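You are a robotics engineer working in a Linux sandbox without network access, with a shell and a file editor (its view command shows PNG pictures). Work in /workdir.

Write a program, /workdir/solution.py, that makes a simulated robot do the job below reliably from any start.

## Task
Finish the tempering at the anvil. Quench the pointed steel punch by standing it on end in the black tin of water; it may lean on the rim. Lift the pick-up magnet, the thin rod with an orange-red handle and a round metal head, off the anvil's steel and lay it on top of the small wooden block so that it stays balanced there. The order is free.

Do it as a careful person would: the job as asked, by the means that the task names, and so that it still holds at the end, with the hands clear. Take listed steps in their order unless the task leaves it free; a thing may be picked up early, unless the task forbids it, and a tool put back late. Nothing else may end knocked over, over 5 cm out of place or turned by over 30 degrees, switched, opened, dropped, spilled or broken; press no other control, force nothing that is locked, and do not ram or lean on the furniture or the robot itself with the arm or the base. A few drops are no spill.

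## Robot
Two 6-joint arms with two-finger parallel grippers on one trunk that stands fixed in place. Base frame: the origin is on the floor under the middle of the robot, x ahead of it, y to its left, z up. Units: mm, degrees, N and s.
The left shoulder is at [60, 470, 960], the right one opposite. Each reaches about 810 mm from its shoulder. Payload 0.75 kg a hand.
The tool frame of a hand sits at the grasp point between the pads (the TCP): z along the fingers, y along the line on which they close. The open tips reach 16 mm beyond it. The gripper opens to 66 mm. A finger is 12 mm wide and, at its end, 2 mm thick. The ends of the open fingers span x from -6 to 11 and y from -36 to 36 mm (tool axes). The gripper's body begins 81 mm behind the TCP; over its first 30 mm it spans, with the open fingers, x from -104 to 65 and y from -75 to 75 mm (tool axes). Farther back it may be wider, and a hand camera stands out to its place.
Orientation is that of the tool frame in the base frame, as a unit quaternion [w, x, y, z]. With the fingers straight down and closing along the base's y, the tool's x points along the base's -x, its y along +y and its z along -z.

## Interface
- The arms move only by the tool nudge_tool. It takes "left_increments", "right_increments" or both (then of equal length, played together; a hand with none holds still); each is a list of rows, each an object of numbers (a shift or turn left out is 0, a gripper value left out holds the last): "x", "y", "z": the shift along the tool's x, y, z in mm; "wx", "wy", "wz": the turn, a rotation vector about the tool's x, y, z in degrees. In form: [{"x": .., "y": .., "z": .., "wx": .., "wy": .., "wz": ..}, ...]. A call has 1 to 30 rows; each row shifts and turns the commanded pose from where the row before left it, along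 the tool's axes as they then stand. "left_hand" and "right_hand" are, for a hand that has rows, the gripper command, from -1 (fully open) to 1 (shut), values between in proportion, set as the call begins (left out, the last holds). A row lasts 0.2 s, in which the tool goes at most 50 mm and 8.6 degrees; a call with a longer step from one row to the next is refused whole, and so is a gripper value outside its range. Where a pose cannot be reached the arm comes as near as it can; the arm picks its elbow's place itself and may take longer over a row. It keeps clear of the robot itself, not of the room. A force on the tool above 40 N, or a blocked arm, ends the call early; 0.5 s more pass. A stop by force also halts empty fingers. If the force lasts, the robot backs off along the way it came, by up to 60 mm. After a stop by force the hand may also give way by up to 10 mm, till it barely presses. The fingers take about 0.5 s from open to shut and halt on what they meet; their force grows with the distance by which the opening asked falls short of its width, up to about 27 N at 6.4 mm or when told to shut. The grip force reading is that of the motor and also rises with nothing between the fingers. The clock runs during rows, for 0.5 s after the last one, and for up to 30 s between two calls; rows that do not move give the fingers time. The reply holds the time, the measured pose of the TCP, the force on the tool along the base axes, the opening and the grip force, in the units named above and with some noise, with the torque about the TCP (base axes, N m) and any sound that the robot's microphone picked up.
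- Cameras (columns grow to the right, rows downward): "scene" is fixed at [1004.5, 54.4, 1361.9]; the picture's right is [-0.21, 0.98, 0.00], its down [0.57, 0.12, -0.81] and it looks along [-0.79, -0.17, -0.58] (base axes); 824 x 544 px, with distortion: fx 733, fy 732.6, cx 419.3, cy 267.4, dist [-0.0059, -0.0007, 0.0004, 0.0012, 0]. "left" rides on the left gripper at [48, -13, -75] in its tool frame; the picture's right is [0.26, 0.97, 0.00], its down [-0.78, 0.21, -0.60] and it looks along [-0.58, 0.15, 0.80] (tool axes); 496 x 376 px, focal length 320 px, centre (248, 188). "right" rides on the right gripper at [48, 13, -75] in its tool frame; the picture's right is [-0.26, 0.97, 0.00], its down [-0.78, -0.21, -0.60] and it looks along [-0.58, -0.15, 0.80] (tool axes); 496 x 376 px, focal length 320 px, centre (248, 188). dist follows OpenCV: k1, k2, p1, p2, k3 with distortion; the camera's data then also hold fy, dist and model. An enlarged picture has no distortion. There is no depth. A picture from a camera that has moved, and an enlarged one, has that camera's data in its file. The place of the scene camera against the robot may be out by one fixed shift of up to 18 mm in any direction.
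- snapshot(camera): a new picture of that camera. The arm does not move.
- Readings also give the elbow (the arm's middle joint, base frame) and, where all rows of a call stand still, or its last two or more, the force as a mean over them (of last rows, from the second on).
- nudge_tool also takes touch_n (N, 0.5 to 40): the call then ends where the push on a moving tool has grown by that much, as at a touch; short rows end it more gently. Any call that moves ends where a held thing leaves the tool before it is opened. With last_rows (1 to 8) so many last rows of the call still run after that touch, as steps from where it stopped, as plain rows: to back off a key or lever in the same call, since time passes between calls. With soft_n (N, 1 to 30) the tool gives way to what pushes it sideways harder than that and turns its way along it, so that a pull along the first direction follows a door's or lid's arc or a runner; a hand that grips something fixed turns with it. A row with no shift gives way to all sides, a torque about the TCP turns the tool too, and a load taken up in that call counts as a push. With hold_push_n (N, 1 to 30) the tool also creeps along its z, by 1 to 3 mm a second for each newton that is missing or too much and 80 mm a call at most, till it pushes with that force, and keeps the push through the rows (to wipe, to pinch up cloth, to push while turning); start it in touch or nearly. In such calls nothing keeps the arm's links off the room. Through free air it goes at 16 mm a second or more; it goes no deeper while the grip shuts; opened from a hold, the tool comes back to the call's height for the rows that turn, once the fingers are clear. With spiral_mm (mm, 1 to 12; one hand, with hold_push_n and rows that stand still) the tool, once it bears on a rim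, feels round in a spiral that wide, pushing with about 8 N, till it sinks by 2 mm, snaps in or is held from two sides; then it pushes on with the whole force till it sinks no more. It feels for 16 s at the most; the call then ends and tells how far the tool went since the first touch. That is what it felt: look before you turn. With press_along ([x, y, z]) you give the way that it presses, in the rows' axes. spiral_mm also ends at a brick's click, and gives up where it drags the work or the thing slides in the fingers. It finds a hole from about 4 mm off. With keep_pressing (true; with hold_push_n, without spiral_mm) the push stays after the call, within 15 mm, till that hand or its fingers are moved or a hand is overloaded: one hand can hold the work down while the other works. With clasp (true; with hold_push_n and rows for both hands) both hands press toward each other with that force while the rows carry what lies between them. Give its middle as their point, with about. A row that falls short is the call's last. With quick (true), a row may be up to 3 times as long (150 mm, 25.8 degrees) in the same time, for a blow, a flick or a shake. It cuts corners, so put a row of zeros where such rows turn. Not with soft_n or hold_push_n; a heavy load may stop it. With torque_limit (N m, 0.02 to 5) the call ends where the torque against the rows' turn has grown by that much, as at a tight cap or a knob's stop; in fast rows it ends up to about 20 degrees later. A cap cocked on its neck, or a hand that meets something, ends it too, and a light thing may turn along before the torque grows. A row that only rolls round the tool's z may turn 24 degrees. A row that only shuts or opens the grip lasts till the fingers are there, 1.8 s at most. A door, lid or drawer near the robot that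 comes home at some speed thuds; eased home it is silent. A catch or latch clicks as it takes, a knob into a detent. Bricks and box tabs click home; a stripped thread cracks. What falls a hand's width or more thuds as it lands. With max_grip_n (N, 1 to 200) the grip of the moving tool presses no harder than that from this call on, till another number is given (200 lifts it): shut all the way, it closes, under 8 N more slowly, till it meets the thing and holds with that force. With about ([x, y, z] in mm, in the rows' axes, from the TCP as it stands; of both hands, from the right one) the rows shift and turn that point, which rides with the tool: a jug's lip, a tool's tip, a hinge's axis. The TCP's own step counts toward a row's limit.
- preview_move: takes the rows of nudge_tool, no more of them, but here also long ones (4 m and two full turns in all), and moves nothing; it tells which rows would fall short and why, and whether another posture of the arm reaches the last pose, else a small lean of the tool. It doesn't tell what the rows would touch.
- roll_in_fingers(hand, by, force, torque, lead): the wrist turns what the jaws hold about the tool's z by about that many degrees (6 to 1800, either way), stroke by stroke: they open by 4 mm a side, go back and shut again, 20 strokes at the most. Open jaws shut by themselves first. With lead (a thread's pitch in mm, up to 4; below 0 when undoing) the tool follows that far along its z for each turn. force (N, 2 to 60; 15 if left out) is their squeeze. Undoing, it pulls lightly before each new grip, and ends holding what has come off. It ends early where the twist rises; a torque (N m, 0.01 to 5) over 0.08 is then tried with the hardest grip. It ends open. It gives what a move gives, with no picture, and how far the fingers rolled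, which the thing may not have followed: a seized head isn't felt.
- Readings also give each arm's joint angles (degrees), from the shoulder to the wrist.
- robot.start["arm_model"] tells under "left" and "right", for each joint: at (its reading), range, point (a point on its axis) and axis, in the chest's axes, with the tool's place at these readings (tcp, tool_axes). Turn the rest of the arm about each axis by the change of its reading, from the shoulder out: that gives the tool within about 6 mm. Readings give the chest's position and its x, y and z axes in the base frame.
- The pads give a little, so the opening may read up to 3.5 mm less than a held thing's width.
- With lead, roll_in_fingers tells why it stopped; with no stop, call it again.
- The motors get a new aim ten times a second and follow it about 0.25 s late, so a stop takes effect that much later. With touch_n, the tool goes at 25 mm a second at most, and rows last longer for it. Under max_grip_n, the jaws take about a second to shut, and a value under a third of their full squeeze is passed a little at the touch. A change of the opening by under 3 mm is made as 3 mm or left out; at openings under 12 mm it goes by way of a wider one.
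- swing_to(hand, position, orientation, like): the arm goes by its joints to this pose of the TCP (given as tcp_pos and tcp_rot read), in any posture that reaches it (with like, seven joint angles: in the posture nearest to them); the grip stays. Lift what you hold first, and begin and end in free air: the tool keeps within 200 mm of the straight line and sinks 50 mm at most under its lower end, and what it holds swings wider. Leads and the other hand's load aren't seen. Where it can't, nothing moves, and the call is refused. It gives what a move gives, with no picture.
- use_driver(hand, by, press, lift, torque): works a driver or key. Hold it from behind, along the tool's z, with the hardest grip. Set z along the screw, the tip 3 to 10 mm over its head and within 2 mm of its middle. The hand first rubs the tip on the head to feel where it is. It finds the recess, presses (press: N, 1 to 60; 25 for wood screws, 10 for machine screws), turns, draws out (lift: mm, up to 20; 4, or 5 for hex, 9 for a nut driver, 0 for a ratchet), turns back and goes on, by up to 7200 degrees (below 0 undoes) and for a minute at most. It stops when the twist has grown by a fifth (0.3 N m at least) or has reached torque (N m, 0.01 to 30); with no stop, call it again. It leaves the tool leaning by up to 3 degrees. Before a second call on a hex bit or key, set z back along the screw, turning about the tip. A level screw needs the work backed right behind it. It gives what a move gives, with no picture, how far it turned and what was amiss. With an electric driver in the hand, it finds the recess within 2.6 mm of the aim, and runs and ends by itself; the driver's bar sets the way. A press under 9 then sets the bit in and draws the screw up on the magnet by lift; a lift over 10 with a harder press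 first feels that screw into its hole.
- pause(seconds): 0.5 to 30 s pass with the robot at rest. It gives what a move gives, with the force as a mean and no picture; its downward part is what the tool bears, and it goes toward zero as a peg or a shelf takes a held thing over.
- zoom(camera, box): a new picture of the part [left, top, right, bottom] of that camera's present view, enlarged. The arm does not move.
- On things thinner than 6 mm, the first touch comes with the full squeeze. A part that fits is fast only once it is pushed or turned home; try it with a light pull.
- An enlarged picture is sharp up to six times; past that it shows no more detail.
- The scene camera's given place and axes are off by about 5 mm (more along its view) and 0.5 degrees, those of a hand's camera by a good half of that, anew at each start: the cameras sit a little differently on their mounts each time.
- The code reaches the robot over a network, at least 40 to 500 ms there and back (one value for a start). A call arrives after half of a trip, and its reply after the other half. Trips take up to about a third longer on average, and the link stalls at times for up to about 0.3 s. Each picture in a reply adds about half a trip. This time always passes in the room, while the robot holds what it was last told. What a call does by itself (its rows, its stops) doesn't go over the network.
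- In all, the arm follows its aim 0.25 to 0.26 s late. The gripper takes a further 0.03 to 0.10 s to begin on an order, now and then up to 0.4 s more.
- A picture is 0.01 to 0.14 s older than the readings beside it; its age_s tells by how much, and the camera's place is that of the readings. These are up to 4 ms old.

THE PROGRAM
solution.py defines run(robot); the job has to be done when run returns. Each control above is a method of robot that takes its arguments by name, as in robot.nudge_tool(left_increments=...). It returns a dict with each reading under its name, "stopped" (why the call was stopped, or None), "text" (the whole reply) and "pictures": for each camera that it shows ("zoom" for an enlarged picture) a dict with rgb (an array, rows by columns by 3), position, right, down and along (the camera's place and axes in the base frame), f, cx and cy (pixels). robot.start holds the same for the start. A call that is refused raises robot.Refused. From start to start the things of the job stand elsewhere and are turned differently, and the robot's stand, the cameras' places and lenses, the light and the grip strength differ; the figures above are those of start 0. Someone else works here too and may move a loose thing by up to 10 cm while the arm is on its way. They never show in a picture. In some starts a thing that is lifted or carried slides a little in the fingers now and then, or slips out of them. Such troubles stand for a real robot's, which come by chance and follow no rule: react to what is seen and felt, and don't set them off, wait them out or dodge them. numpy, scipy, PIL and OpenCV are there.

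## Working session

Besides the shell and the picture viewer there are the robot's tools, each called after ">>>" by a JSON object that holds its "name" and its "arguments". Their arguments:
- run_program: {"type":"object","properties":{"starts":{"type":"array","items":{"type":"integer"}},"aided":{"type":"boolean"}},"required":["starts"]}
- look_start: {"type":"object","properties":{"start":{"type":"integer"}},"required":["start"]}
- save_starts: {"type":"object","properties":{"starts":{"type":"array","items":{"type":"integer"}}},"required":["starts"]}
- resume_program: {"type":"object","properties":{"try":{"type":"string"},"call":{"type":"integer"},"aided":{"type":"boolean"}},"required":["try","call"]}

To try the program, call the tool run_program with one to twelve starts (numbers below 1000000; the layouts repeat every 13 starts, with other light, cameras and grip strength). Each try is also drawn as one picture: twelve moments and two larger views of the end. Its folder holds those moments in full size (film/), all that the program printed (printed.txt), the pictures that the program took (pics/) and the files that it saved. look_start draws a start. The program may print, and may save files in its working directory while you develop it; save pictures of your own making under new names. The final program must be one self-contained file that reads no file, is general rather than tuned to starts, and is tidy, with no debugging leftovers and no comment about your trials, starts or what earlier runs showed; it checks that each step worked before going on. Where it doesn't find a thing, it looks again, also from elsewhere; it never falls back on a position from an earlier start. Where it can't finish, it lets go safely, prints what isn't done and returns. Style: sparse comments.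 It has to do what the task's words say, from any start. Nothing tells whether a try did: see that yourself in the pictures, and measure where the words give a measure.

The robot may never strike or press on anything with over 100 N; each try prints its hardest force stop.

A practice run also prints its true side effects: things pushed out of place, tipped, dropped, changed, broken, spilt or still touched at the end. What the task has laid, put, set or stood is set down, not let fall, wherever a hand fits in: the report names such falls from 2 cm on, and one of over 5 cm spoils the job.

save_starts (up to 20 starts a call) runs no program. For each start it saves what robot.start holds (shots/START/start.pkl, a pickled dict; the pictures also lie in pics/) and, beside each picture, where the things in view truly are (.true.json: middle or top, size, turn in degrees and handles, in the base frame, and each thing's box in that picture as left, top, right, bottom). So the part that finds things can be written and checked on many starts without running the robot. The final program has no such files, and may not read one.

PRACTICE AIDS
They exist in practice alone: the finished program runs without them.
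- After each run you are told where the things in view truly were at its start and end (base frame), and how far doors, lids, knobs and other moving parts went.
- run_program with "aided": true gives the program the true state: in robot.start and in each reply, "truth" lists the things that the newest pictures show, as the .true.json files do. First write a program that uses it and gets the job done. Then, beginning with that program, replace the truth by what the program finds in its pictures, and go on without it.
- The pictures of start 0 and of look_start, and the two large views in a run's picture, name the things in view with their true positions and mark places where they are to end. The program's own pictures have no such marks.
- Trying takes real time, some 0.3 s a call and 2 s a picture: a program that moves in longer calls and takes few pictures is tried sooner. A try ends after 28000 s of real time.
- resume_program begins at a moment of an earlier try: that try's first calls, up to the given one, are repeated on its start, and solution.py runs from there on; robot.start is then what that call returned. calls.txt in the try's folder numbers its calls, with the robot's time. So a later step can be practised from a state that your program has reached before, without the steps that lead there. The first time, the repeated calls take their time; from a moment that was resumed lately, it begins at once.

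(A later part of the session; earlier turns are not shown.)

```bash
cd /workdir; cat src/a_base.py src/b_view.py src/c_belief.py
```

```text
"""Lay the pick-up magnet on the block and stand the punch, point down, in the tin.

Units are mm, degrees, N and s. A pose is a pair (rotation matrix, position); most
functions also take whole arrays of them.
"""
import collections
import copy
import itertools

import cv2
import numpy as np
from scipy.spatial.transform import Rotation

UP = np.array([0.0, 0.0, 1.0])


class Trouble(Exception):
    """A step went otherwise than planned."""


def length(v):
    return np.linalg.norm(v, axis=-1)


def unit(v):
    return v / (length(v)[..., None] + 1e-12)


def spin(vector):
    angle = np.radians(length(vector))[..., None, None]
    k = np.cross(np.eye(3), unit(np.asarray(vector, float))[..., None, :])
    return np.eye(3) + np.sin(angle) * k + (1 - np.cos(angle)) * (k @ k)


def spin_of(matrix):
    return Rotation.from_matrix(matrix).as_rotvec(degrees=True)


def about(axis, angle):
    return spin(np.multiply.outer(angle, np.eye(3)["xyz".index(axis)]))


def bearing(v):
    return np.degrees(np.arctan2(v[..., 1], v[..., 0]))


def chain(a, b):
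    return a[0] @ b[0], a[1] + (a[0] @ b[1][..., None])[..., 0]


def inverse(pose):
    back = np.swapaxes(pose[0], -1, -2)
    return back, -(back @ pose[1][..., None])[..., 0]


def carry(pose, points):
    return points @ np.swapaxes(pose[0], -1, -2) + pose[1][..., None, :]


def shifted(pose, shift):
    place = pose[1] + shift
    return np.broadcast_to(pose[0], place.shape + (3,)), place


def part_of(poses, index):
    return poses[0][index], poses[1][index]


def grid(*spans):
    return np.array(list(itertools.product(*spans)), float).reshape(-1, len(spans))


def square(centre, half):
    return centre[0] - half, centre[0] + half, centre[1] - half, centre[1] + half


def lathe(profile, sides=24, axis=0):
    """Corners of a turned body, from (place along the axis, distance of its flats)."""
    angle = (np.arange(sides) + 0.5) * 2 * np.pi / sides
    ring = np.column_stack([0 * angle, np.cos(angle), np.sin(angle)]) / np.cos(np.pi / sides)
    return np.roll(np.vstack([ring * r + [s, 0, 0] for s, r in profile]), axis, axis=1)


# The things, as convex parts. A rod lies along its x, from its blunt end; tin and block stand on z = 0.
ANVIL_HEIGHT = 720.0
LENGTH = {"magnet": 168.0, "punch": 116.0}
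MIRROR = {"magnet": 60.5, "punch": 58.0}  # Turned about this point, a rod looks much the same.
RISE = {"magnet": 7.8, "punch": 11.0, "tin": 0.0, "block": 0.0}
MIDDLE = {"magnet": np.array([98.0, 0, 0]), "punch": np.array([54.0, 0, 0]),
          "tin": np.zeros(3), "block": np.zeros(3)}
TIN_RADIUS, TIN_HEIGHT, TIN_FLOOR, RIM_RADIUS, BEAD = 41.5, 88.3, 3.0, 41.0, 1.5
BLOCK = np.array([55.0, 62.0, 60.0])
SHAPES = {
    "block": [np.vstack([grid(*[(-h, h) for h in BLOCK / 2 - 1 + k]) for k in np.eye(3)]) + UP * BLOCK[2] / 2],
    "magnet": [lathe([(0, 3), (3, 5.8), (7, 7.2), (15, 7.5), (120, 6.5), (121, 6)], 16),
               lathe([(124, 3.5), (143, 3.5)], 12),
               lathe([(151, 4.5), (155, 8.3), (168, 8.3)], 16)],
    "tin": [lathe([(0, TIN_RADIUS), (TIN_HEIGHT, TIN_RADIUS)], 36, 2)],
    "punch": [np.vstack([lathe([(0, 5.2), (1.5, 6.3), (10, 8.0), (20, 9.8), (28, 11), (73, 11), (82, 10.4)], 8),
                         lathe([(90, 9.5), (98, 8.1), (105, 6.3), (111, 3.5), (116, 0.2)], 16)])],
}


def resting(name, x, y, heading, level):
    """Pose of a thing that rests on a top at this level, with its middle at x, y."""
    turn = about("z", heading)
    middle = np.stack(np.broadcast_arrays(x, y, level + RISE[name]), -1)
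    return turn, middle - turn @ MIDDLE[name]


def leaning(tin, heading, lean, gap):
    """Pose of the punch on its point in the tin, with this gap to the rim."""
    turn, slope = about("z", heading) @ about("y", 90 - lean), np.radians(lean)
    out = (TIN_HEIGHT - TIN_FLOOR) * np.tan(slope) + RISE["punch"] / np.cos(slope) + BEAD + gap - RIM_RADIUS
    point = tin[1] + out[..., None] * about("z", heading)[..., 0] + TIN_FLOOR * UP
    return turn, point - LENGTH["punch"] * turn[..., 0]


def middle_of(name, pose):
    return pose[1] + pose[0] @ MIDDLE[name]


def reversed_rod(name, pose):
    return pose[0] @ about("z", 180), pose[1] + 2 * MIRROR[name] * pose[0][:, 0]


def distance_to(name, pose, points, hollow=False):
    """How far points lie outside a thing; the tin may count as hollow down to its water."""
    x, y, z = np.moveaxis((points - pose[1]) @ pose[0], -1, 0)
    if name == "block":
        out = np.abs(np.stack([x, y, z - BLOCK[2] / 2], -1)) - BLOCK / 2
        return length(np.maximum(out, 0)) + np.minimum(out.max(-1), 0)
    if name == "tin":
        radial = np.hypot(x, y) - RIM_RADIUS
        wall = np.hypot(radial, np.maximum(z - TIN_HEIGHT, 0)) - BEAD
        return np.minimum(wall, np.maximum(radial, z - (0.6 if hollow else 1) * TIN_HEIGHT))
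    beyond = x - np.clip(x, RISE[name] / 2, LENGTH[name] - RISE[name] / 2)
    return np.sqrt(beyond ** 2 + y ** 2 + z ** 2) - RISE[name]


# The arms: base, shoulder, elbow and three joints of the wrist.
SHOULDER = {"left": np.array([60.0, 470.0, 960.0]), "right": np.array([60.0, -470.0, 960.0])}
OTHER = {"left": "right", "right": "left"}
UPPER_ARM, FOREARM, HAND = np.array([59.5, 0.0, 300.0]), 300.0, 200.0
FULL_OPENING, PAD = 66.0, np.array([2.5, 0.0, 7.0])
FINGER_EDGE = np.array([(14.2, 13.6, -14), (7.9, 0.55, 16.9), (-2.3, 0.35, 16.3), (-12.5, 3.0, -14)])


def links(side, joints):
    """Elbow, wrist and tool pose at these joint angles."""
    q = np.moveaxis(joints, -1, 0)
    upper = about("z", q[0]) @ about("y", q[1])
    fore = upper @ about("y", q[2])
    turn = fore @ about("z", q[3]) @ about("y", q[4]) @ about("z", q[5])
    elbow = SHOULDER[side] + upper @ UPPER_ARM
    wrist = elbow + FOREARM * fore[..., 2]
    return elbow, wrist, (turn, wrist + HAND * turn[..., 2])


def tool_at(side, joints):
    return links(side, joints)[2]


def joints_for(side, tool):
    """Joint angles for a tool pose; out of reach the elbow comes out straight."""
    wrist = tool[1] - HAND * tool[0][..., 2] - SHOULDER[side]
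    upper, crank = length(UPPER_ARM), np.arctan2(UPPER_ARM[0], UPPER_ARM[2])
    bend = np.arccos(np.clip((length(wrist) ** 2 - upper ** 2 - FOREARM ** 2) / (2 * upper * FOREARM), -1, 1))
    lift = (np.arctan2(length(wrist[..., :2]), wrist[..., 2])
            - np.arctan2(FOREARM * np.sin(bend), upper + FOREARM * np.cos(bend)))
    m = about("y", -np.degrees(lift + bend)) @ about("z", -bearing(wrist)) @ tool[0]
    return np.degrees(np.stack([np.radians(bearing(wrist)), lift - crank, bend + crank,
                                np.arctan2(m[..., 1, 2], m[..., 0, 2]), np.arccos(np.clip(m[..., 2, 2], -1, 1)),
                                np.arctan2(m[..., 2, 1], -m[..., 2, 0])], -1))


def leeway(joints):
    """Degrees left to the nearest joint limit or awkward posture."""
    low, high = np.array([-110, -40, 42, -125, 10, -170]), np.array([110, 69, 150, 125, 122, 170])
    return np.minimum(joints - low, high - joints).min(-1)


def hand_parts(side, opening):
    """Convex parts of a hand in its tool frame: fingers, rail, cameras and wrist."""
    slices = ((16, -2, 7, 0, 2), (5, -6, 11, 1, 7), (-5, -10, 13, 2, 12), (-15, -14, 15, 3, 17),
              (-24, -18, 18, 4, 21), (-32, -22, 20, 5, 25), (-48, -29, 29, 7, 27), (-64, -24, 24, 7, 27),
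              (-80, -20, 20, 7, 27))
    parts = [np.vstack([grid((x0, x1), (s * (opening / 2 + y0), s * (opening / 2 + y1)), (z,))
                        for z, x0, x1, y0, y1 in slices]) for s in (-1, 1)]
    lens = 13 if side == "right" else -13
    return parts + [grid((-20, 0, 20), np.linspace(-75, 75, 7), (-104, -80)),
                    grid((30, 65), (lens - 10, lens + 10), (-93, -74)),
                    grid((-108, -85, -62), (-25, 0, 25), (-135, -95)),
                    grid((-37, 30), (-30, 30), np.linspace(-230, -100, 5))]


def arm_parts(side, joints, opening):
    """Convex parts of a whole arm in the base frame."""
    elbow, wrist, tool = links(side, joints)
    cube = grid(*[(-36, 36)] * 3)
    beams = [(np.linspace(a, b, 6)[:, None] + cube).reshape(-1, 3) for a, b in ((SHOULDER[side], elbow), (elbow, wrist))]
    return [carry(tool, part) for part in hand_parts(side, opening)] + beams


class View:
    """One picture, with its colour and edge maps."""

    BINS = 12

    def __init__(self, camera, picture):
        self.camera = camera
        rgb = np.ascontiguousarray(picture["rgb"])
        self.focal = np.array([picture["f"], picture.get("fy", picture["f"])], float)
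        self.centre = np.array([picture["cx"], picture["cy"]]) - 0.5
        if picture.get("dist") is not None:
            matrix = np.column_stack([np.vstack([np.diag(self.focal), [0, 0]]), [*self.centre, 1]])
            rgb = cv2.undistort(rgb, matrix, np.array(picture["dist"], float))
        axes = np.column_stack([picture[k] for k in ("right", "down", "along")])
        self.given = Rotation.from_matrix(axes).as_matrix(), np.array(picture["position"], float)
        self.pose = self.given
        self.size = np.array(rgb.shape[1::-1])
        self.hidden = np.zeros(rgb.shape[:2], np.uint8)
        lab = cv2.cvtColor(rgb.astype(np.float32) / 255, cv2.COLOR_RGB2Lab)
        self.lab = cv2.GaussianBlur(lab, (0, 0), 1.0)
        tone = self.lab * np.float32([1, 1.3, 1.3])
        tone[..., 0] = 45 * np.log(tone[..., 0] + 12)
        self.slope = [cv2.Sobel(tone, cv2.CV_32F, *d) / 8 for d in ((1, 0), (0, 1))]
        self.edge_maps = {}
        self.learn_colours({}, 0)

    def project(self, points, pose=None):
        local = carry(inverse(pose or self.pose), points)
        return local[..., :2] / np.maximum(local[..., 2:], 5.0) * self.focal + self.centre

    def depth(self, points):
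        return (points - self.pose[1]) @ self.pose[0][:, 2]

    def scale(self, points):
        """Pixels to the millimetre at these points."""
        return self.focal[0] / np.maximum(self.depth(points), 60.0)

    def index(self, pixels):
        u, v = np.moveaxis(np.clip(np.rint(pixels), 0, self.size - 1).astype(np.int32), -1, 0)
        return v, u

    def shows(self, pixels, hidden=None):
        inside = ((pixels > 3) & (pixels < self.size - 4)).all(-1)
        return inside & ((self.hidden if hidden is None else hidden)[self.index(pixels)] == 0)

    def cover(self, mask, points, margin):
        """Paint a convex body, grown by some pixels, into a mask."""
        depth = self.depth(points)
        front, back = points[depth > 8], points[depth <= 8]
        if not len(front):
            return
        if len(back):
            share = (self.depth(front)[:, None] - 8) / (self.depth(front)[:, None] - self.depth(back))
            front = np.vstack([front, (front[:, None] + share[..., None] * (back - front[:, None])).reshape(-1, 3)])
        hull = cv2.convexHull(np.clip(self.project(front), -2e4, 2e4).astype(np.int32))
        cv2.fillConvexPoly(mask, hull, 1)
        cv2.polylines(mask, [hull], True, 1, int(2 * margin))

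    def masked_by(self, poses):
        mask = self.hidden.copy()
        for name, pose in poses.items():
            for part in SHAPES[name]:
                self.cover(mask, carry(pose, part), 3)
        return mask

    def in_sight(self, points, others):
        """Which points are in the picture and hidden by neither an arm nor these things."""
        seen = self.shows(self.project(points)) & (self.depth(points) > 30)
        rays = self.pose[1] - points
        way = length(rays)[:, None]
        steps = np.hstack([np.minimum(np.arange(4, 280, 4.0), way), np.maximum(way - np.arange(20, 160, 4.0), 4)])
        rays = points[:, None] + steps[..., None] * unit(rays)[:, None]
        for name, pose in others.items():
            seen &= distance_to(name, pose, rays, hollow=True).min(1) > 1
        return seen

    @staticmethod
    def crossing(gx, gy, normal):
        """Clearness, 0 to 1, and steepness of an edge that runs across this normal."""
        nx, ny = normal[..., :1], normal[..., 1:]
        across, along = length(gx * nx + gy * ny), length(gx * ny - gy * nx)
        edge = np.maximum(across - along, 0) ** 2
        return edge / (edge + 1.5 ** 2), across

    def edges(self, pixels, normal, slack):
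        """Clearness of the edges within some pixels of these places."""
        if slack not in self.edge_maps:
            angles = np.arange(self.BINS) * np.pi / self.BINS
            maps = [self.crossing(*self.slope, np.float32([np.cos(a), np.sin(a)]))[0] for a in angles]
            wide = [cv2.dilate(m, np.ones((2 * (slack // 2) + 1,) * 2)) for m in maps]
            self.edge_maps[slack] = np.stack([cv2.GaussianBlur(m, (0, 0), 0.3 + slack / 2.5) for m in wide])
        way = np.rint(bearing(normal) * self.BINS / 180).astype(int) % self.BINS
        return self.edge_maps[slack][(way, *self.index(pixels))]

    def nearest_edges(self, pixels, normal, reach):
        """For each place the best edge along its normal: how far out it lies and how clear it is."""
        steps = np.linspace(-1, 1, 33)
        offsets = steps * reach[:, None]
        lines = (pixels[:, None] + offsets[..., None] * normal[:, None]).astype(np.float32)
        gx, gy = (cv2.remap(g, lines[..., 0], lines[..., 1], cv2.INTER_LINEAR) for g in self.slope)
        clear, steep = self.crossing(gx, gy, normal[:, None])
        peak = np.pad((steep[:, 1:-1] >= steep[:, :-2]) & (steep[:, 1:-1] > steep[:, 2:]), ((0, 0), (1, 1)))
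        best = np.arange(len(pixels)), np.argmax(peak * clear * np.exp(-0.7 * steps ** 2), axis=1)
        return offsets[best], (clear * peak)[best]

    def trace(self, line, pose):
        """Evenly spaced points of a line on a thing, with their normals in the picture."""
        placed = carry(pose, line)
        step = np.diff(self.project(placed), axis=0)
        way = np.r_[0, np.cumsum(length(step) + 1e-6)]
        count = int(np.clip(way[-1] / 5, 8, 100))
        at = (np.arange(count) + 0.5) * way[-1] / count
        k = np.searchsorted(way, at) - 1
        share = (at - way[k]) / (way[k + 1] - way[k])
        depth = np.maximum(self.depth(placed), 5.0)
        share = share * depth[k] / (share * depth[k] + (1 - share) * depth[k + 1])
        return line[k] + share[:, None] * (line[k + 1] - line[k]), unit(step[k, ::-1] * [1, -1])

    def contour(self, body, pose):
        hull = cv2.convexHull(self.project(carry(pose, body)).astype(np.float32), returnPoints=False)[:, 0]
        return self.trace(body[np.r_[hull, hull[0]]], pose)

    def outline(self, name, pose):
        """Points of a thing's edges in its own frame, their outward normals, and which bound its main colour."""
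        pieces = [self.contour(part, pose) for part in SHAPES[name]]
        if name == "tin":
            wall = pieces[0][0][:, 2] < TIN_HEIGHT - 6
            rim, normal = self.contour(lathe([(TIN_HEIGHT, RIM_RADIUS)], 36, 2), pose)
            out = BEAD * normal @ self.pose[0][:, :2].T @ pose[0]
            pieces = [part_of(pieces[0], wall), (rim + out, normal), (rim - out, -normal)]
< truncated lines 335-352 >
                self.face = np.exp(-0.5 * ((tint / 0.075) ** 2 + (shade / 0.25) ** 2))
                grey = grey * (1 - self.face)
        self.suits = {"magnet": np.clip((chroma - 0.2) / 0.25, 0, 1) * np.clip((24 - np.abs(hue - 40)) / 8, 0, 1),
                      "block": np.clip((chroma - 0.22) / 0.15, 0, 1) * np.clip((24 - np.abs(hue - 77)) / 8, 0, 1),
                      "tin": grey, "punch": grey}

    def merit(self, name, pixels, normal, main, scale, edges, on_anvil=True):
        """How well each outline point is borne out by its edge and by the colours on both sides."""
        if name not in SHAPES or (name == "punch" and not on_anvil):
            return edges
        step = 4 * scale[:, None] * normal
        inner, outer = self.suits[name][self.index(pixels - step)], self.index(pixels + step)
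        if self.face is None or name in ("magnet", "block"):
            contrast = inner - self.suits[name][outer]
        else:
            contrast = inner * (0.4 + 0.6 * self.face[outer])
        return np.where(main, (edges + contrast) / 2, edges * 0.8)

    def best_shift(self, name, pose, shifts, hidden=None, others=None):
        """Score and pose of the likeliest of these shifts of a thing."""
        points, normal, main = (column[::2] for column in self.outline(name, pose))
        points = carry(pose, points)
        scale = self.scale(points)
        pixels = self.project(points + shifts[:, None])
        seen = self.shows(pixels, hidden)
        if others:
            seen &= self.in_sight(points, others)
        edges = self.edges(pixels, normal, int(np.clip(round(2.2 * scale.mean()), 2, 6)))
        merit = self.merit(name, pixels, normal, main, scale, edges, others is None)
        score = (merit * seen + 0.3 * ~seen).mean(1) * (seen.mean(1) > 0.3)
        return score.max(), shifted(pose, shifts[score.argmax()])

    def search(self, name, others, level, area):
        """Scores and poses of a thing that rests within an area (x0, x1, y0, y1) at this level."""
        hidden = self.masked_by({n: p for n, p in others.items() if name == "punch" or n != "block"})
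        spots = grid(np.arange(*area[:2], 3.0), np.arange(*area[2:], 3.0), (level,))
        if not len(spots):
            return []
        scale = np.median(self.scale(spots))
        core = self.project(spots + UP * {"magnet": 8, "punch": 11, "block": 45, "tin": 60}[name])
        likely = cv2.GaussianBlur(self.suits[name], (0, 0), 2.5 * scale)[self.index(core)] > 0.3
        keep = likely & self.shows(core, hidden) & (self.depth(spots) > 50)
        if self.face is not None and name in ("punch", "tin"):
            near = cv2.blur(self.face, (int(scale * (50 if name == "punch" else 130)),) * 2)
            keep &= near[self.index(self.project(spots))] > 0.12
        spots = spots[keep]
        headings = {"magnet": range(0, 360, 4), "punch": range(0, 360, 5), "block": range(0, 180, 10), "tin": [0]}
        cells = np.unique(spots[:, :2] // 120, axis=0, return_inverse=True)[1].ravel()
        found = []
        for cell, heading in itertools.product(np.unique(cells), headings[name]):
            here = spots[cells == cell]
            x, y, _ = here.mean(0)
            shifts = here - here.mean(0) + about("z", heading)[:, 0] * (25 if name == "magnet" else 0)
            found.append(self.best_shift(name, resting(name, x, y, heading, level), shifts, hidden))
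        return found

    def search_tin(self, tin):
        """Scores and poses of the punch as it may lean in the tin."""
        shifts = grid(range(-4, 5, 2), range(-4, 5, 2), (0,))
        poses = [leaning(tin, heading, lean, 0) for heading, lean in grid(range(0, 360, 8), range(2, 40, 5))]
        poses += [reversed_rod("punch", pose) for pose in poses]
        return [self.best_shift("punch", pose, shifts, others={"tin": tin}) for pose in poses]

    def search_hand(self, name, pose, tool, slide):
        """Scores and poses of a rod that may have slid or swung between the pads."""
        found, axis = [], pose[0][:, 0]
        pivot = pose[1] + axis * (axis @ (tool[1] + tool[0] @ PAD - pose[1]))
        for angle in range(-100, 101, 4):
            turn = spin(angle * tool[0][:, 1])
            swung = turn @ pose[0], pivot + turn @ (pose[1] - pivot)
            shifts = grid(range(-slide, slide + 1, 2), (0,), range(-6, 7, 2)) @ swung[0].T
            found.append(self.best_shift(name, swung, shifts, others={}))
        return found


ARM_SPREAD = [1.4, 0.6, 1.0, 3.0, 2.6, 2.6]
PRIOR = {"scene": [11, 11, 11, 0.5, 0.5, 0.5], "shot": [0.6, 0.6, 0.6, 0.1, 0.1, 0.1], "level": [2.0],
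         "left": ARM_SPREAD, "right": ARM_SPREAD,
         "left mount": [2.2, 2.4, 3.6, 0.3, 0.3, 0.3], "right mount": [2.2, 2.4, 3.6, 0.3, 0.3, 0.3],
         **{name: [0.0] * 6 for name in SHAPES}}


def flat_spread(name, mm, degrees):
    """Spread of a thing's pose that leaves it flat on what bears it."""
    return [mm, mm, 0.4, 0, 0.3 if name in LENGTH else 0, 0 if name == "tin" else degrees]


class Belief:
    """Kalman estimate of where the things, the cameras and the hands truly are.

    The state holds the errors of the scene camera, of the joints' readings, of the hand cameras'
    mounts, of the anvil's height and of each thing's pose. `where` tells what bears each thing.
    """

    def __init__(self):
        ends = np.cumsum([len(spread) for spread in PRIOR.values()])
        self.slot = {key: slice(end - len(PRIOR[key]), end) for key, end in zip(PRIOR, ends)}
        self.mean = np.zeros(ends[-1])
        self.cov = np.diag(np.concatenate(list(PRIOR.values())) ** 2)
        self.joints, self.opening, self.anchor, self.where = {}, {}, {}, {}

    def value(self, key, state=None):
        return (self.mean if state is None else state)[..., self.slot[key]]

    def error(self, key, state):
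        value = self.value(key, state)
        return spin(value[..., 3:]), value[..., :3]

    def loosen(self, key, spread):
        self.cov[self.slot[key], self.slot[key]] += np.diag(np.square(spread))

    def reset(self, key, spread):
        self.mean[self.slot[key]] = self.cov[self.slot[key]] = self.cov[:, self.slot[key]] = 0
        self.loosen(key, spread)

    def note_arm(self, side, joints, opening):
        self.loosen(side, 0.02 * np.sqrt(np.abs(joints - self.joints.get(side, joints))))
        self.joints[side], self.opening[side] = joints, opening

    def level(self):
        return ANVIL_HEIGHT + self.value("level")[0]

    def tool(self, side, state=None):
        return tool_at(side, self.joints[side] + self.value(side, state))

    def support(self, where, state=None):
        if where in SHOULDER:
            return self.tool(where, state)
        return np.eye(3), UP * self.value("level", state)

    def put(self, name, pose, where, spread):
        self.anchor[name], self.where[name] = chain(inverse(self.support(where)), pose), where
        self.reset(name, spread)

    def grip(self, name, side, spread):
        """The pads square a rod to themselves and centre it."""
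        turn, place = chain(inverse(self.tool(side)), self.pose(name))
        along, across = unit(turn[:, 0] * [1, 0, 1]), np.sign(turn[1, 1]) * np.array([0.0, 1.0, 0.0])
        held = np.column_stack([along, across, np.cross(along, across)]), place * [1, 0, 1]
        self.put(name, chain(self.tool(side), held), side, spread)

    def forget(self, name):
        self.anchor.pop(name, None)
        self.where.pop(name, None)

    def pose(self, name, state=None):
        if name in SHOULDER:
            return self.tool(name, state)
        turn, shift = self.error(name, state)
        own = turn, shift + MIDDLE[name] - turn @ MIDDLE[name]
        return chain(self.support(self.where[name], state), chain(self.anchor[name], own))

    def poses(self, *but):
        return {name: self.pose(name) for name in self.anchor if name not in but}

    def held_by(self, side):
        return next((name for name, where in self.where.items() if where == side), None)

    def camera(self, view, state=None):
        if view.camera == "scene":
            turn, shift = self.error("scene", state)
            return turn @ view.given[0], view.given[1] + shift
        mount = chain(inverse(tool_at(view.camera, self.joints[view.camera])), view.given)
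        mount = chain(chain(mount, self.error(view.camera + " mount", state)), self.error("shot", state))
        return chain(self.tool(view.camera, state), mount)

    def arm(self, side):
        return arm_parts(side, self.joints[side] + self.value(side), self.opening[side])

    def settle(self, view):
        """Give a picture its camera's pose, the mask of the arms and its colours."""
        view.pose = self.camera(view)
        view.hidden[:] = 0
        for side in SHOULDER:
            for part in self.arm(side)[:2 if side == view.camera else None]:
                view.cover(view.hidden, part, 3 if side == view.camera else 3 + 6 * view.scale(part).min())
        view.learn_colours(self.poses(), self.level())

    def traces(self, view, names):
        """For each thing of which enough shows: its outline points, normals and colour marks."""
        traces = {}
        for name in names:
            pose = self.pose(name)
            if name in SHOULDER:
                edge = FINGER_EDGE + [0, self.opening[name] / 2, 0]
                pieces = [view.trace(edge * [1, s, 1], pose) for s in (-1, 1)]
                points, normal = (np.vstack(column) for column in zip(*pieces))
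                traces[name] = points, normal, np.zeros(len(points), bool)
            elif view.depth(middle_of(name, pose)) > 30:
                outline = view.outline(name, pose)
                seen = view.in_sight(carry(pose, outline[0]), self.poses(name))
                if seen.mean() > 0.22 and seen.sum() >= 10:
                    traces[name] = tuple(column[seen] for column in outline)
        return traces

    def share_shown(self, view, name, pose):
        return view.in_sight(carry(pose, view.outline(name, pose)[0]), self.poses(name)).mean()

    def ends_shown(self, view, name):
        """Evidence for the parts of a rod by which its ends differ: above 0 for them, below 0 against."""
        pose = self.pose(name)
        points, normal, _ = view.outline(name, pose)
        telling = np.abs(points[:, 0] - MIRROR[name]) > {"magnet": 66, "punch": 40}[name]
        points = carry(pose, points[telling])
        seen, noise = view.in_sight(points, self.poses(name)), 0.6 + 0.35 * view.scale(points)
        if name == "punch" and seen.mean() < 0.8:
            return np.nan
        offset, clear = view.nearest_edges(view.project(points), normal[telling], 2.3 * noise)
        return ((clear * np.exp(-0.5 * (offset / noise) ** 2) - 0.12) * seen).mean()

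    def pixels(self, view, traces, state):
        points = [carry(self.pose(name, state), trace[0]) for name, trace in traces.items()]
        return view.project(np.concatenate(points, -2), self.camera(view, state))

    def merit(self, view, name, trace, pixels, edges):
        scale = view.scale(carry(self.pose(name), trace[0]))
        return view.merit(name, pixels, *trace[1:], scale, edges, self.where.get(name) == "anvil")

    def linearise(self, view, traces, root):
        """Pixels of the outlines, and their shift for one deviation along each column of the covariance's root."""
        pixels = self.pixels(view, traces, self.mean + 1e-3 * np.vstack([0 * self.mean, root.T]))
        return pixels[0], (pixels[1:] - pixels[0]) / 1e-3

    def align(self, view, traces, root):
        """Try all of the three errors that move the outlines most; gives the best, in deviations."""
        pixels, slope = self.linearise(view, traces, root)
        ways, sizes, moves = np.linalg.svd(slope.reshape(len(slope), -1), full_matrices=False)
        spans = 3.2 * sizes[:3] / np.sqrt(len(pixels))
        slack = next((s for s in (2, 3, 4, 5) if np.prod(2 * (spans // s) + 1) < 9000), 6)
        trials = grid(*[np.arange(-(span // slack), span // slack + 1) * slack * 3.2 / span for span in spans])
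        pixels = pixels + ((trials * sizes[:3]) @ moves[:3]).reshape(len(trials), -1, 2)
        merits, start = [], 0
        for name, trace in traces.items():
            own = pixels[:, start:start + len(trace[0]):2]
            start += len(trace[0])
            trace = tuple(column[::2] for column in trace)
            merit = self.merit(view, name, trace, own, view.edges(own, trace[1], slack))
            merits.append(np.where(view.shows(own) | (name in SHOULDER), merit, 0.25))
        score = np.hstack(merits).mean(1) - 0.006 * length(trials) ** 2
        return ways[:, :3] @ trials[score.argmax()]

    def fitted(self, view, names, align=True):
        """A new estimate, drawn to these things' edges in the picture, and how well each then fits (0 to 1)."""
        new = copy.deepcopy(self)
        new.reset("shot", PRIOR["shot"])
        values, vectors = np.linalg.eigh(new.cov)
        root = (vectors * np.sqrt(np.maximum(values, 0)))[:, values > 1e-9]
        prior, step = new.mean.copy(), np.zeros(root.shape[1])
        view.pose = new.camera(view)
        traces = new.traces(view, names)
        if traces and align:
            step = new.align(view, traces, root)
        for reach in (3.5, 3.0, 2.2, 1.6, 1.2, 1.0):
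            new.mean = prior + root @ step
            view.pose = new.camera(view)
            traces = new.traces(view, names) if reach > 2 else traces
            if not traces:
                return self, {}
            pixels, slope = new.linearise(view, traces, root)
            normal = np.vstack([trace[1] for trace in traces.values()])
            scale = np.concatenate([view.scale(carry(new.pose(n), t[0])) for n, t in traces.items()])
            crowd = np.concatenate([np.full(len(t[0]), 1 + len(t[0]) / 20) for t in traces.values()])
            noise = 0.6 + 0.35 * scale
            offset, clear = view.nearest_edges(pixels, normal, 1.8 * reach * noise)
            slope = (slope * normal).sum(-1).T
            start, miss = step, offset
            for _ in range(3):
                weight = clear / (1 + (miss / (reach * noise)) ** 2) / (noise ** 2 * crowd)
                information = np.eye(len(step)) + slope.T @ (weight[:, None] * slope)
                step = np.linalg.solve(information, slope.T @ (weight * (offset + slope @ start)))
                miss = offset - slope @ (step - start)
        new.mean, new.cov = prior + root @ step, root @ np.linalg.solve(information, root.T)
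        view.pose = new.camera(view)
        bounds = np.cumsum([len(trace[0]) for trace in traces.values()])[:-1]
        edges = np.split(clear * np.exp(-0.5 * (miss / noise) ** 2), bounds)
        return new, {name: new.merit(view, name, trace, own, edge).mean()
                     for (name, trace), own, edge in zip(traces.items(), np.split(pixels, bounds), edges)}
```

```bash
cd /workdir; cat src/d_arm.py src/e_plan.py
```

```text
class Arm:
    """Moves one hand to true poses, leading each joint by what its friction and load hold it back.

    `leads` holds that angle for a falling and for a growing joint angle, and `way` runs from -1 to 1 between them.
    """

    def __init__(self, job, side):
        self.job, self.side = job, side
        self.read(job.robot.start)
        self.aim = self.target = self.joints
        self.way = np.zeros(6)
        self.leads = np.array([[-0.12, -2.4, -0.1, -0.1, -0.5, -0.2], [0.12, 0.25, 0.5, 0.2, -0.1, 0.1]])

    @property
    def tool(self):
        return self.job.belief.tool(self.side)

    def read(self, reply):
        w, *xyz = reply[f"{self.side}_tcp_rot"]
        tool = Rotation.from_quat([*xyz, w]).as_matrix(), np.array(reply[f"{self.side}_tcp_pos"], float)
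        self.joints, self.opening = joints_for(self.side, tool), reply[f"{self.side}_opening"]
        self.job.belief.note_arm(self.side, self.joints, self.opening)

    def send(self, rows, **options):
        """Play some rows; tells whether they ran to their end."""
        reply = self.job.robot.nudge_tool(**{f"{self.side}_increments": rows}, **options)
        for arm in self.job.arms.values():
            arm.read(reply)
        if reply["stopped"]:
            self.aim = self.target = self.joints
            self.way = np.zeros(6)
        return not reply["stopped"]

    def jaws(self, opening, wait=2):
        grip = {f"{self.side}_hand": float(np.clip(1 - 2 * opening / FULL_OPENING, -1, 1))}
        if not any(self.send([{}] * wait, **grip) for _ in range(3)):
            raise Trouble(f"the {self.side} fingers are blocked")

    def staggered(self, path):
        """The same way, but with a nearly straight arm the shoulder rises first and sinks last.

        Turning against each other there, shoulder and elbow have their friction read as a great force.
        """
        raised = path.copy()
        shoulder, elbow = raised[:, 1], raised[:, 2]
        for i in range(len(path) - 1):
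            if elbow[i + 1] < min(elbow[i], 52) and np.ptp(elbow) > 1.5:
                shoulder[i + 1] = min(shoulder[i:i + 2])
        for i in reversed(range(len(path) - 1)):
            if elbow[i] < min(elbow[i + 1], 66):
                shoulder[i] = min(shoulder[i:i + 2])
        turn, wrist = tool_at(self.side, path)[0], links(self.side, raised)[1]
        return np.vstack([path[0], joints_for(self.side, (turn, wrist + HAND * turn[..., 2])), path[-1]])

    def aims(self, path):
        """What to command so that the joints follow a path."""
        aims = [self.aim]
        for here, there in zip(path, path[1:]):
            move = there - here
            self.way = np.clip(self.way + move / 0.15, -1, 1)
            idle, busy = (1, 2) if abs(move[1]) < abs(move[2]) else (2, 1)
            if here[2] < 66 and abs(move[idle]) < 0.01 < abs(move[busy]) and self.way[1] * self.way[2] < 0:
                self.way[idle] = 0.4 * self.way[busy]
            lead = (self.leads[0] * (1 - self.way) + self.leads[1] * (1 + self.way)) / 2
            aims += [here + lead, there + lead]
        return np.array(aims)

    def increments(self, joints):
        tools = tool_at(self.side, joints)
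        turn, shift = chain(inverse(part_of(tools, np.s_[:-1])), part_of(tools, np.s_[1:]))
        return shift, spin_of(turn)

    def play(self, path, step):
        """Pass through these joint readings, by at most `step` mm a row; tells whether that ran to its end."""
        aims = self.aims(self.staggered(path))
        shift, turn = self.increments(aims)
        time = np.r_[0, np.cumsum(np.maximum(length(shift) / step, length(turn) / min(7.0, 2 + step / 5)) + 1e-9)]
        at = np.linspace(0, time[-1], int(time[-1]) + 2)
        aims = np.column_stack([np.interp(at, time, joint) for joint in aims.T])
        rows = [dict(zip(("x", "y", "z", "wx", "wy", "wz"), row)) for row in np.hstack(self.increments(aims)).tolist()]
        rows.append({})
        self.aim, self.target = aims[-1], path[-1]
        return all(self.send(rows[first:first + 30]) for first in range(0, len(rows), 30))

    def learn_leads(self, start):
        trust = np.tile(np.minimum(0.4 + np.abs(self.joints - start) / 10, 0.8), (2, 1))
        trust[:, 1] *= (self.way[1] == [-1, 1]) & (self.joints[1] > 25)
        self.leads += trust * np.clip(self.target - self.joints, -1.5, 1.5)

    def follow(self, path, step):
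        """Pass through these true joint angles in free air, going on where friction has caused a stop."""
        path, start = path - self.job.belief.value(self.side), self.joints
        for _ in range(5):
            held = self.opening
            if self.play(path, step):
                return self.learn_leads(start)
            if self.opening < held - 4:
                break
            onward = min(length(path - self.joints).argmin() + 1, len(path) - 1)
            path, step = np.vstack([self.joints, path[onward:]]), 0.7 * step
        raise Trouble(f"the {self.side} arm was stopped")

    def line_to(self, goal):
        turn, place = tool_at(self.side, self.target + self.job.belief.value(self.side))
        share = np.linspace(0, 1, int(length(goal[1] - place) / 10) + 2)[:, None]
        path = joints_for(self.side, (spin(share * spin_of(goal[0] @ turn.T)) @ turn, place + share * (goal[1] - place)))
        if leeway(path).min() < min(-15, leeway(self.joints) - 3):
            raise Trouble(f"the {self.side} arm can't reach that far")
        return path

    def rise(self, height, step=10):
        goal = shifted(self.tool, height * UP)
        self.target = self.joints
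        for _ in range(3):
            self.follow(self.line_to(goal), step)
            if goal[1][2] - self.tool[1][2] < 0.4 * height:
                return

    def sink(self, goal, until, slack=0.0):
        """Lower the hand upon a pose, to this height above it; tells whether something held it back."""
        level = height = self.tool[1][2] - goal[1][2]
        held = self.opening
        while height > until + slack:
            step = 4 if height > level + 4 else np.clip(level - max(until, 0) - 3 * (not slack), 3, 24)
            level, start, before = level - step, self.joints, height
            ran = self.play(self.line_to(shifted(goal, level * UP)) - self.job.belief.value(self.side), 3 + step / 4)
            height = self.tool[1][2] - goal[1][2]
            if self.opening < held - 4:
                raise Trouble(f"the {self.side} hand has lost what it held")
            if height > level + (6 if height < 5 else 10) and before - height < 2 or level < until - 20:
                return True
            if ran and before - height > 0.6 * step:
                self.learn_leads(start)
        return False

    def ease(self):
        """Stop pressing on what the hand has met."""
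        self.way = np.zeros(6)
        self.play(self.joints[None], 10)


GOAL = {"magnet": "block", "punch": "tin"}
HOVER = {"anvil": 40.0, "block": 30.0, "tin": 108.0}
TAKING = {"magnet": 32.0, "punch": 40.0}
ROLL = {"magnet": 15, "punch": 20}
LEAVING = {"magnet": 28.0, "punch": 33.0}
Places = collections.namedtuple("Places", "where poses costs")


class Planner:
    """Chooses grips, resting places, viewpoints and routes among the things as they are believed to be."""

    def __init__(self, belief, footprints, mishaps):
        self.belief, self.footprints, self.mishaps = belief, footprints, mishaps

    def clearance(self, points, *but, hollow=False):
        """Least distance of these points from the things and from the robot's trunk."""
        room = np.maximum(points[..., 0] - 190, points[..., 2] - 860)
        for name, pose in self.belief.poses(*but).items():
            if self.belief.where[name] not in SHOULDER:
                # Nothing may pass under the magnet's overhanging ends.
                floor = [-np.inf, -np.inf, pose[1][2] if name == "magnet" else -np.inf]
                room = np.minimum(room, distance_to(name, pose, np.maximum(points, floor), hollow))
        return room.min(-1)

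    def clear_of_other_arm(self, side, points):
        elbow, wrist, tool = links(OTHER[side], self.belief.joints[OTHER[side]])
        balls = np.vstack([np.linspace(elbow, wrist, 4), carry(tool, grid((-20,), (0,), (-110, -50)))])
        return length(points[..., None, :] - balls).min((-1, -2)) - 110

    def table(self, side, name, places, grips, taking=False, coming_from=None):
        """Cost of each place (rows) with each grip (columns): poor reach, little room, long turns, mishaps."""
        tools = chain(part_of(places.poses, np.s_[:, None]), inverse(grips))
        joints, above = (joints_for(side, shifted(tools, height * UP)) - self.belief.value(side)
                         for height in (0, HOVER[places.where]))
        spare = np.minimum(leeway(joints), leeway(above) + 2)
        cost = np.where(spare > 0, (np.maximum(7 - spare, 0) / 4) ** 2, np.inf) + places.costs[:, None]
        if coming_from is not None:
            cost += (np.abs(joints - coming_from).max(-1) / 200) ** 2
        if taking and name == "punch":
            # With one fingertip higher than the other, the grip is too shallow to bear the punch by its end.
            cost += (tools[0][..., 2, 1] * length(middle_of(name, grips)) / 4) ** 2
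        for turn, place in self.mishaps:
            cost += 4 * (length((tools[1] - place) * [1, 1, 0.4]) < 20) * ((tools[0] * turn).sum((-1, -2)) > 2.95)
        hand = np.vstack(hand_parts(side, (TAKING if taking else LEAVING)[name]))
        on_block, in_tin = places.where == "block", places.where == "tin"
        reached = np.isfinite(cost)
        tools, room = part_of(tools, reached), []
        for some in np.array_split(np.arange(reached.sum()), reached.sum() // 2000 + 1):
            points = carry(part_of(tools, some), hand)
            height = points[:, hand[:, 2] < -30, 2].min(-1) - self.belief.level() - on_block * BLOCK[2]
            beside = self.clearance(points, name, "block" if on_block else name, hollow=in_tin)
            room.append(np.minimum(beside, height + 4))
        room = np.concatenate(room)
        cost[reached] += np.where(room > 2, (np.maximum(16 - room, 0) / 6) ** 2, np.inf)
        return cost

    def cheapest(self, side, name, places, grips, coming_from=None):
        """Cost of the best place for each grip, allowing for a punch that swings down between the pads."""
        costs = [self.table(side, name, places, grips, coming_from=coming_from).min(0, initial=np.inf)]
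        if name == "punch":
            axis = grips[0][..., 0]
            swing = np.clip((middle_of(name, grips) * axis).sum(-1) - 14, 0, 20) * -np.sign(axis[:, 0])
            for factor in (0.75, 1.5):
                swung = chain((about("y", factor * swing), np.zeros(3)), grips)
                costs.append(self.table(side, name, places, swung, coming_from=coming_from).min(0, initial=12))
        return np.maximum(costs[0], np.average(costs, 0, (3, 2, 1)[:len(costs)]))

    @staticmethod
    def grips(name):
        """Poses of a rod in the tool frame, with their costs."""
        spots = {"magnet": (40, 55, 70, 85, 100, 113), "punch": (25, 31, 40, 54, 66)}[name]
        along, pitch, flip = grid(spots, range(-42, 49, 6), (0, 180)).T
        turn = about("y", 180 - pitch) @ about("z", flip)
        lowest = (grid((-4.5, 4.5), (0,), (16,)) @ np.swapaxes(turn, 1, 2))[..., 2].min(1)
        depth = (1.0 - lowest - RISE[name]) / np.cos(np.radians(pitch))
        place = np.outer(along, [1, 0, 0]) - 2.5 * turn[..., 0] - depth[:, None] * turn[..., 2]
        cost = ((along - MIDDLE[name][0]) / {"magnet": 50, "punch": 35}[name]) ** 2 + (pitch / 70) ** 2
        return inverse((turn, place)), cost

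    @staticmethod
    def rolled(places, rolls):
        """Every place of a lying rod with every roll of the hand about it."""
        index, roll = grid(range(len(places.costs)), rolls).T
        turn, place = part_of(places.poses, index.astype(int))
        costs = places.costs[index.astype(int)] + (roll / 20) ** 2
        return Places(places.where, (turn @ about("x", roll), place), costs)

    def goals(self, name):
        """Places in which a rod may be left for good."""
        if name == "punch":
            # Steeper, it tends to roll round the rim; flatter, its point tends to skid.
            heading, lean, gap = grid(range(0, 360, 10), (6, 10, 14, 19, 24, 29), (3, 8, 13)).T
            costs = np.minimum(((lean - 14) / 7) ** 2, 2.2) + ((gap - 3) / 12) ** 2
            costs[lean + gap > 36] = np.inf
            return Places("tin", leaning(self.belief.pose("tin"), heading, lean, gap), costs)
        x, y, level = self.belief.pose("block")[1] + BLOCK[2] * UP
        heading = np.arange(0, 360, 10.0)
        poses = resting(name, x + 0 * heading, y, heading, level)
        rod = carry(poses, grid(np.linspace(0, LENGTH[name], 12), (0,), (0,)))
        room = self.clearance(rod - BLOCK[2] * UP, name, "block")
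        costs = (np.maximum(120 - room, 0) / 80) ** 2 + (np.maximum(50 - room, 0) / 7) ** 2
        costs[self.clearance(rod, name, "block") < 20] = np.inf
        return self.rolled(Places("block", poses, costs), (-16, -8, 0, 8, 16))

    def stopovers(self, name):
        """Places well within the anvil's known top at which a rod may wait for a better grip."""
        corners = cv2.convexHull(np.vstack(self.footprints)[:, :2].astype(np.float32))[:, 0]
        spots = grid(*[np.arange(low, high, 5) for low, high in zip(corners.min(0), corners.max(0))])
        inset = np.array([cv2.pointPolygonTest(corners, tuple(spot), True) for spot in spots])
        bands = spots[:, np.ptp(corners, axis=0).argmax()] // 25
        best = np.array([np.argmax(inset - 1e4 * (bands != band)) for band in np.unique(bands)])
        index, heading = grid(best, range(0, 360, 15)).T
        index = index.astype(int)
        poses = resting(name, *spots[index].T, heading, self.belief.level())
        rod = carry(poses, grid(np.linspace(0, LENGTH[name], 10), (0,), (0,)))
        room = np.minimum(self.clearance(rod, name) - RISE[name], 1.5 * inset[index])
        return Places("anvil", poses, np.where(room > 12, (np.maximum(35 - room, 0) / 20) ** 2, np.inf))

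    def useful_stopovers(self, name):
        """The stopovers from which the goal is best reached, with the cost of going on."""
        stops = self.stopovers(name)
        stops = Places("anvil", part_of(stops.poses, np.isfinite(stops.costs)), stops.costs[np.isfinite(stops.costs)])
        grips, costs = self.grips(name)
        onward = np.full(len(stops.costs), np.inf)
        for side in SHOULDER:
            final = costs + self.cheapest(side, name, self.goals(name), grips)
            good = np.argsort(final)[:10 if name == "punch" else 40]
            takes = self.table(side, name, self.rolled(stops, (-12, 0, 12)), part_of(grips, good), True)
            onward = np.minimum(onward, (takes + final[good]).reshape(len(onward), 3 * len(good)).min(1))
        good = np.argsort(onward)[:50]
        return self.rolled(Places("anvil", part_of(stops.poses, good), onward[good] + 1.0), (-16, -8, 0, 8, 16))

    def choose_grip(self, name):
        """The hand that is to take a rod, and its tool pose; nothing if no hand can."""
        grips, costs = self.grips(name)
        here = Places(self.belief.where[name], part_of(self.belief.pose(name), None), np.zeros(1))
        takes, options = self.rolled(here, range(-ROLL[name], ROLL[name] + 1, 5)), [(np.inf,)]
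        for destinations in (self.goals, self.useful_stopovers):
            places = destinations(name)
            for side in SHOULDER:
                cost = self.table(side, name, takes, grips, True) + costs
                good = np.argsort(cost.min(0))[:120]
                tools = chain(part_of(takes.poses, cost.argmin(0)[good]), inverse(part_of(grips, good)))
                cost = cost.min(0)[good] + self.cheapest(side, name, places, part_of(grips, good), joints_for(side, tools))
                if np.isfinite(cost).any():
                    options.append((cost.min(), side, part_of(tools, cost.argmin())))
            if min(options, key=lambda option: option[0])[0] < 2:
                break
        return min(options, key=lambda option: option[0])[1:]

    def choose_place(self, name):
        """What is to bear a held rod, and in which pose; nothing if no place is within reach."""
        side = self.belief.where[name]
        grip = chain(inverse(self.belief.tool(side)), self.belief.pose(name))
        options = [(np.inf,)]
        for destinations in (self.goals, self.useful_stopovers):
            places = destinations(name)
            cost = self.table(side, name, places, part_of(grip, None), coming_from=self.belief.joints[side])[:, 0]
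            if np.isfinite(cost).any():
                options.append((cost.min(), places.where, part_of(places.poses, cost.argmin())))
            if min(options)[0] < 3:
                break
        return min(options)[1:]

    def vantage(self, side, points, mount, view, tried):
        """Tool pose from which a hand's camera has a good view of these points, unlike those tried."""
        heading, pitch, flip, away = grid(range(0, 360, 20), (0, 15, 30, 45), (0, 180), (250, 320)).T
        turn = about("z", heading) @ about("y", 180 - pitch) @ about("z", flip)
        sight = turn @ unit(np.array([-0.36, 0, 0.93]))
        tools = turn, points.mean(0) - sight * away[:, None] - turn @ mount[1]
        joints = joints_for(side, tools)
        hand = carry(tools, np.vstack(hand_parts(side, FULL_OPENING)))
        room = np.minimum(self.clearance(hand), self.clear_of_other_arm(side, hand))
        cost = (4 * (1 - view.shows(view.project(points, chain(tools, mount))).mean(1)) + 3 * (1 + sight[:, 2])
                + away / 500 + np.abs(joints - self.belief.joints[side]).max(-1) / 250)
        cost += 2 * (self.clear_of_other_arm(side, np.linspace(tools[1], points.mean(0), 8, axis=1)) < -50)
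        for earlier in tried:
            cost += 2 * np.exp(-(length(tools[1] - earlier[1]) / 100) ** 2)
        cost[(leeway(joints) < 4) | (room < 30) | (hand[..., 2].min(1) < self.belief.level() + 110)] = np.inf
        return part_of(tools, cost.argmin()) if np.isfinite(cost.min()) else None

    def route(self, side, goal, margin):
        """Joint angles along a way to a tool pose, raised no more than is needed to clear everything."""
        start, held = self.belief.tool(side), self.belief.held_by(side)
        body = np.vstack(hand_parts(side, self.belief.opening[side]))
        if held:
            rod = lathe([(s, RISE[held]) for s in np.linspace(0, LENGTH[held], 10)], 4)
            body = np.vstack([body, carry(chain(inverse(start), self.belief.pose(held)), rod)])
        ends = joints_for(side, start), joints_for(side, goal)
        extent = max(length(goal[1] - start[1]), 2 * np.abs(ends[1] - ends[0]).max())
        share = np.linspace(0, 1, int(extent / 10) + 2)[:, None]
        turn, arc = tool_at(side, ends[0] + share * (ends[1] - ends[0]))
        line = start[1] + share * (goal[1] - start[1])
        lifts = np.arange(0, 240, 6.0)
        for place in (line, arc) if held and joints_for(side, (turn, line))[:, 2].min() > 50 else (arc, line):
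            points = carry((turn, place), body)
            room = np.stack([np.minimum(self.clearance(points + lift * UP),
                                        points[..., 2].min(1) + lift - self.belief.level()) for lift in lifts], 1)
            lift = lifts[np.argmax(np.minimum.accumulate(room[:, ::-1], 1)[:, ::-1] >= margin, 1)]
            lift = (lift - 1.5 * np.maximum(extent * np.abs(share - share.T) - 10, 0)).max(1)
            path = np.vstack([np.linspace(start[1], start[1] + lift[0] * UP, 6), place + lift[:, None] * UP,
                              np.linspace(goal[1] + lift[-1] * UP, goal[1], 6)])
            tools = np.concatenate([turn[[0] * 6], turn, turn[[-1] * 6]]), path
            joints = joints_for(side, tools)
            gap = self.clear_of_other_arm(side, carry(tools, body))
            if (leeway(joints).min() > min(-12, leeway(ends[0]) - 2) and np.abs(np.diff(joints, axis=0)).max() < 30
                    and gap.min() > min(0, gap[0] - 25)):
                return joints
        raise Trouble(f"there is no free way for the {side} hand")
```

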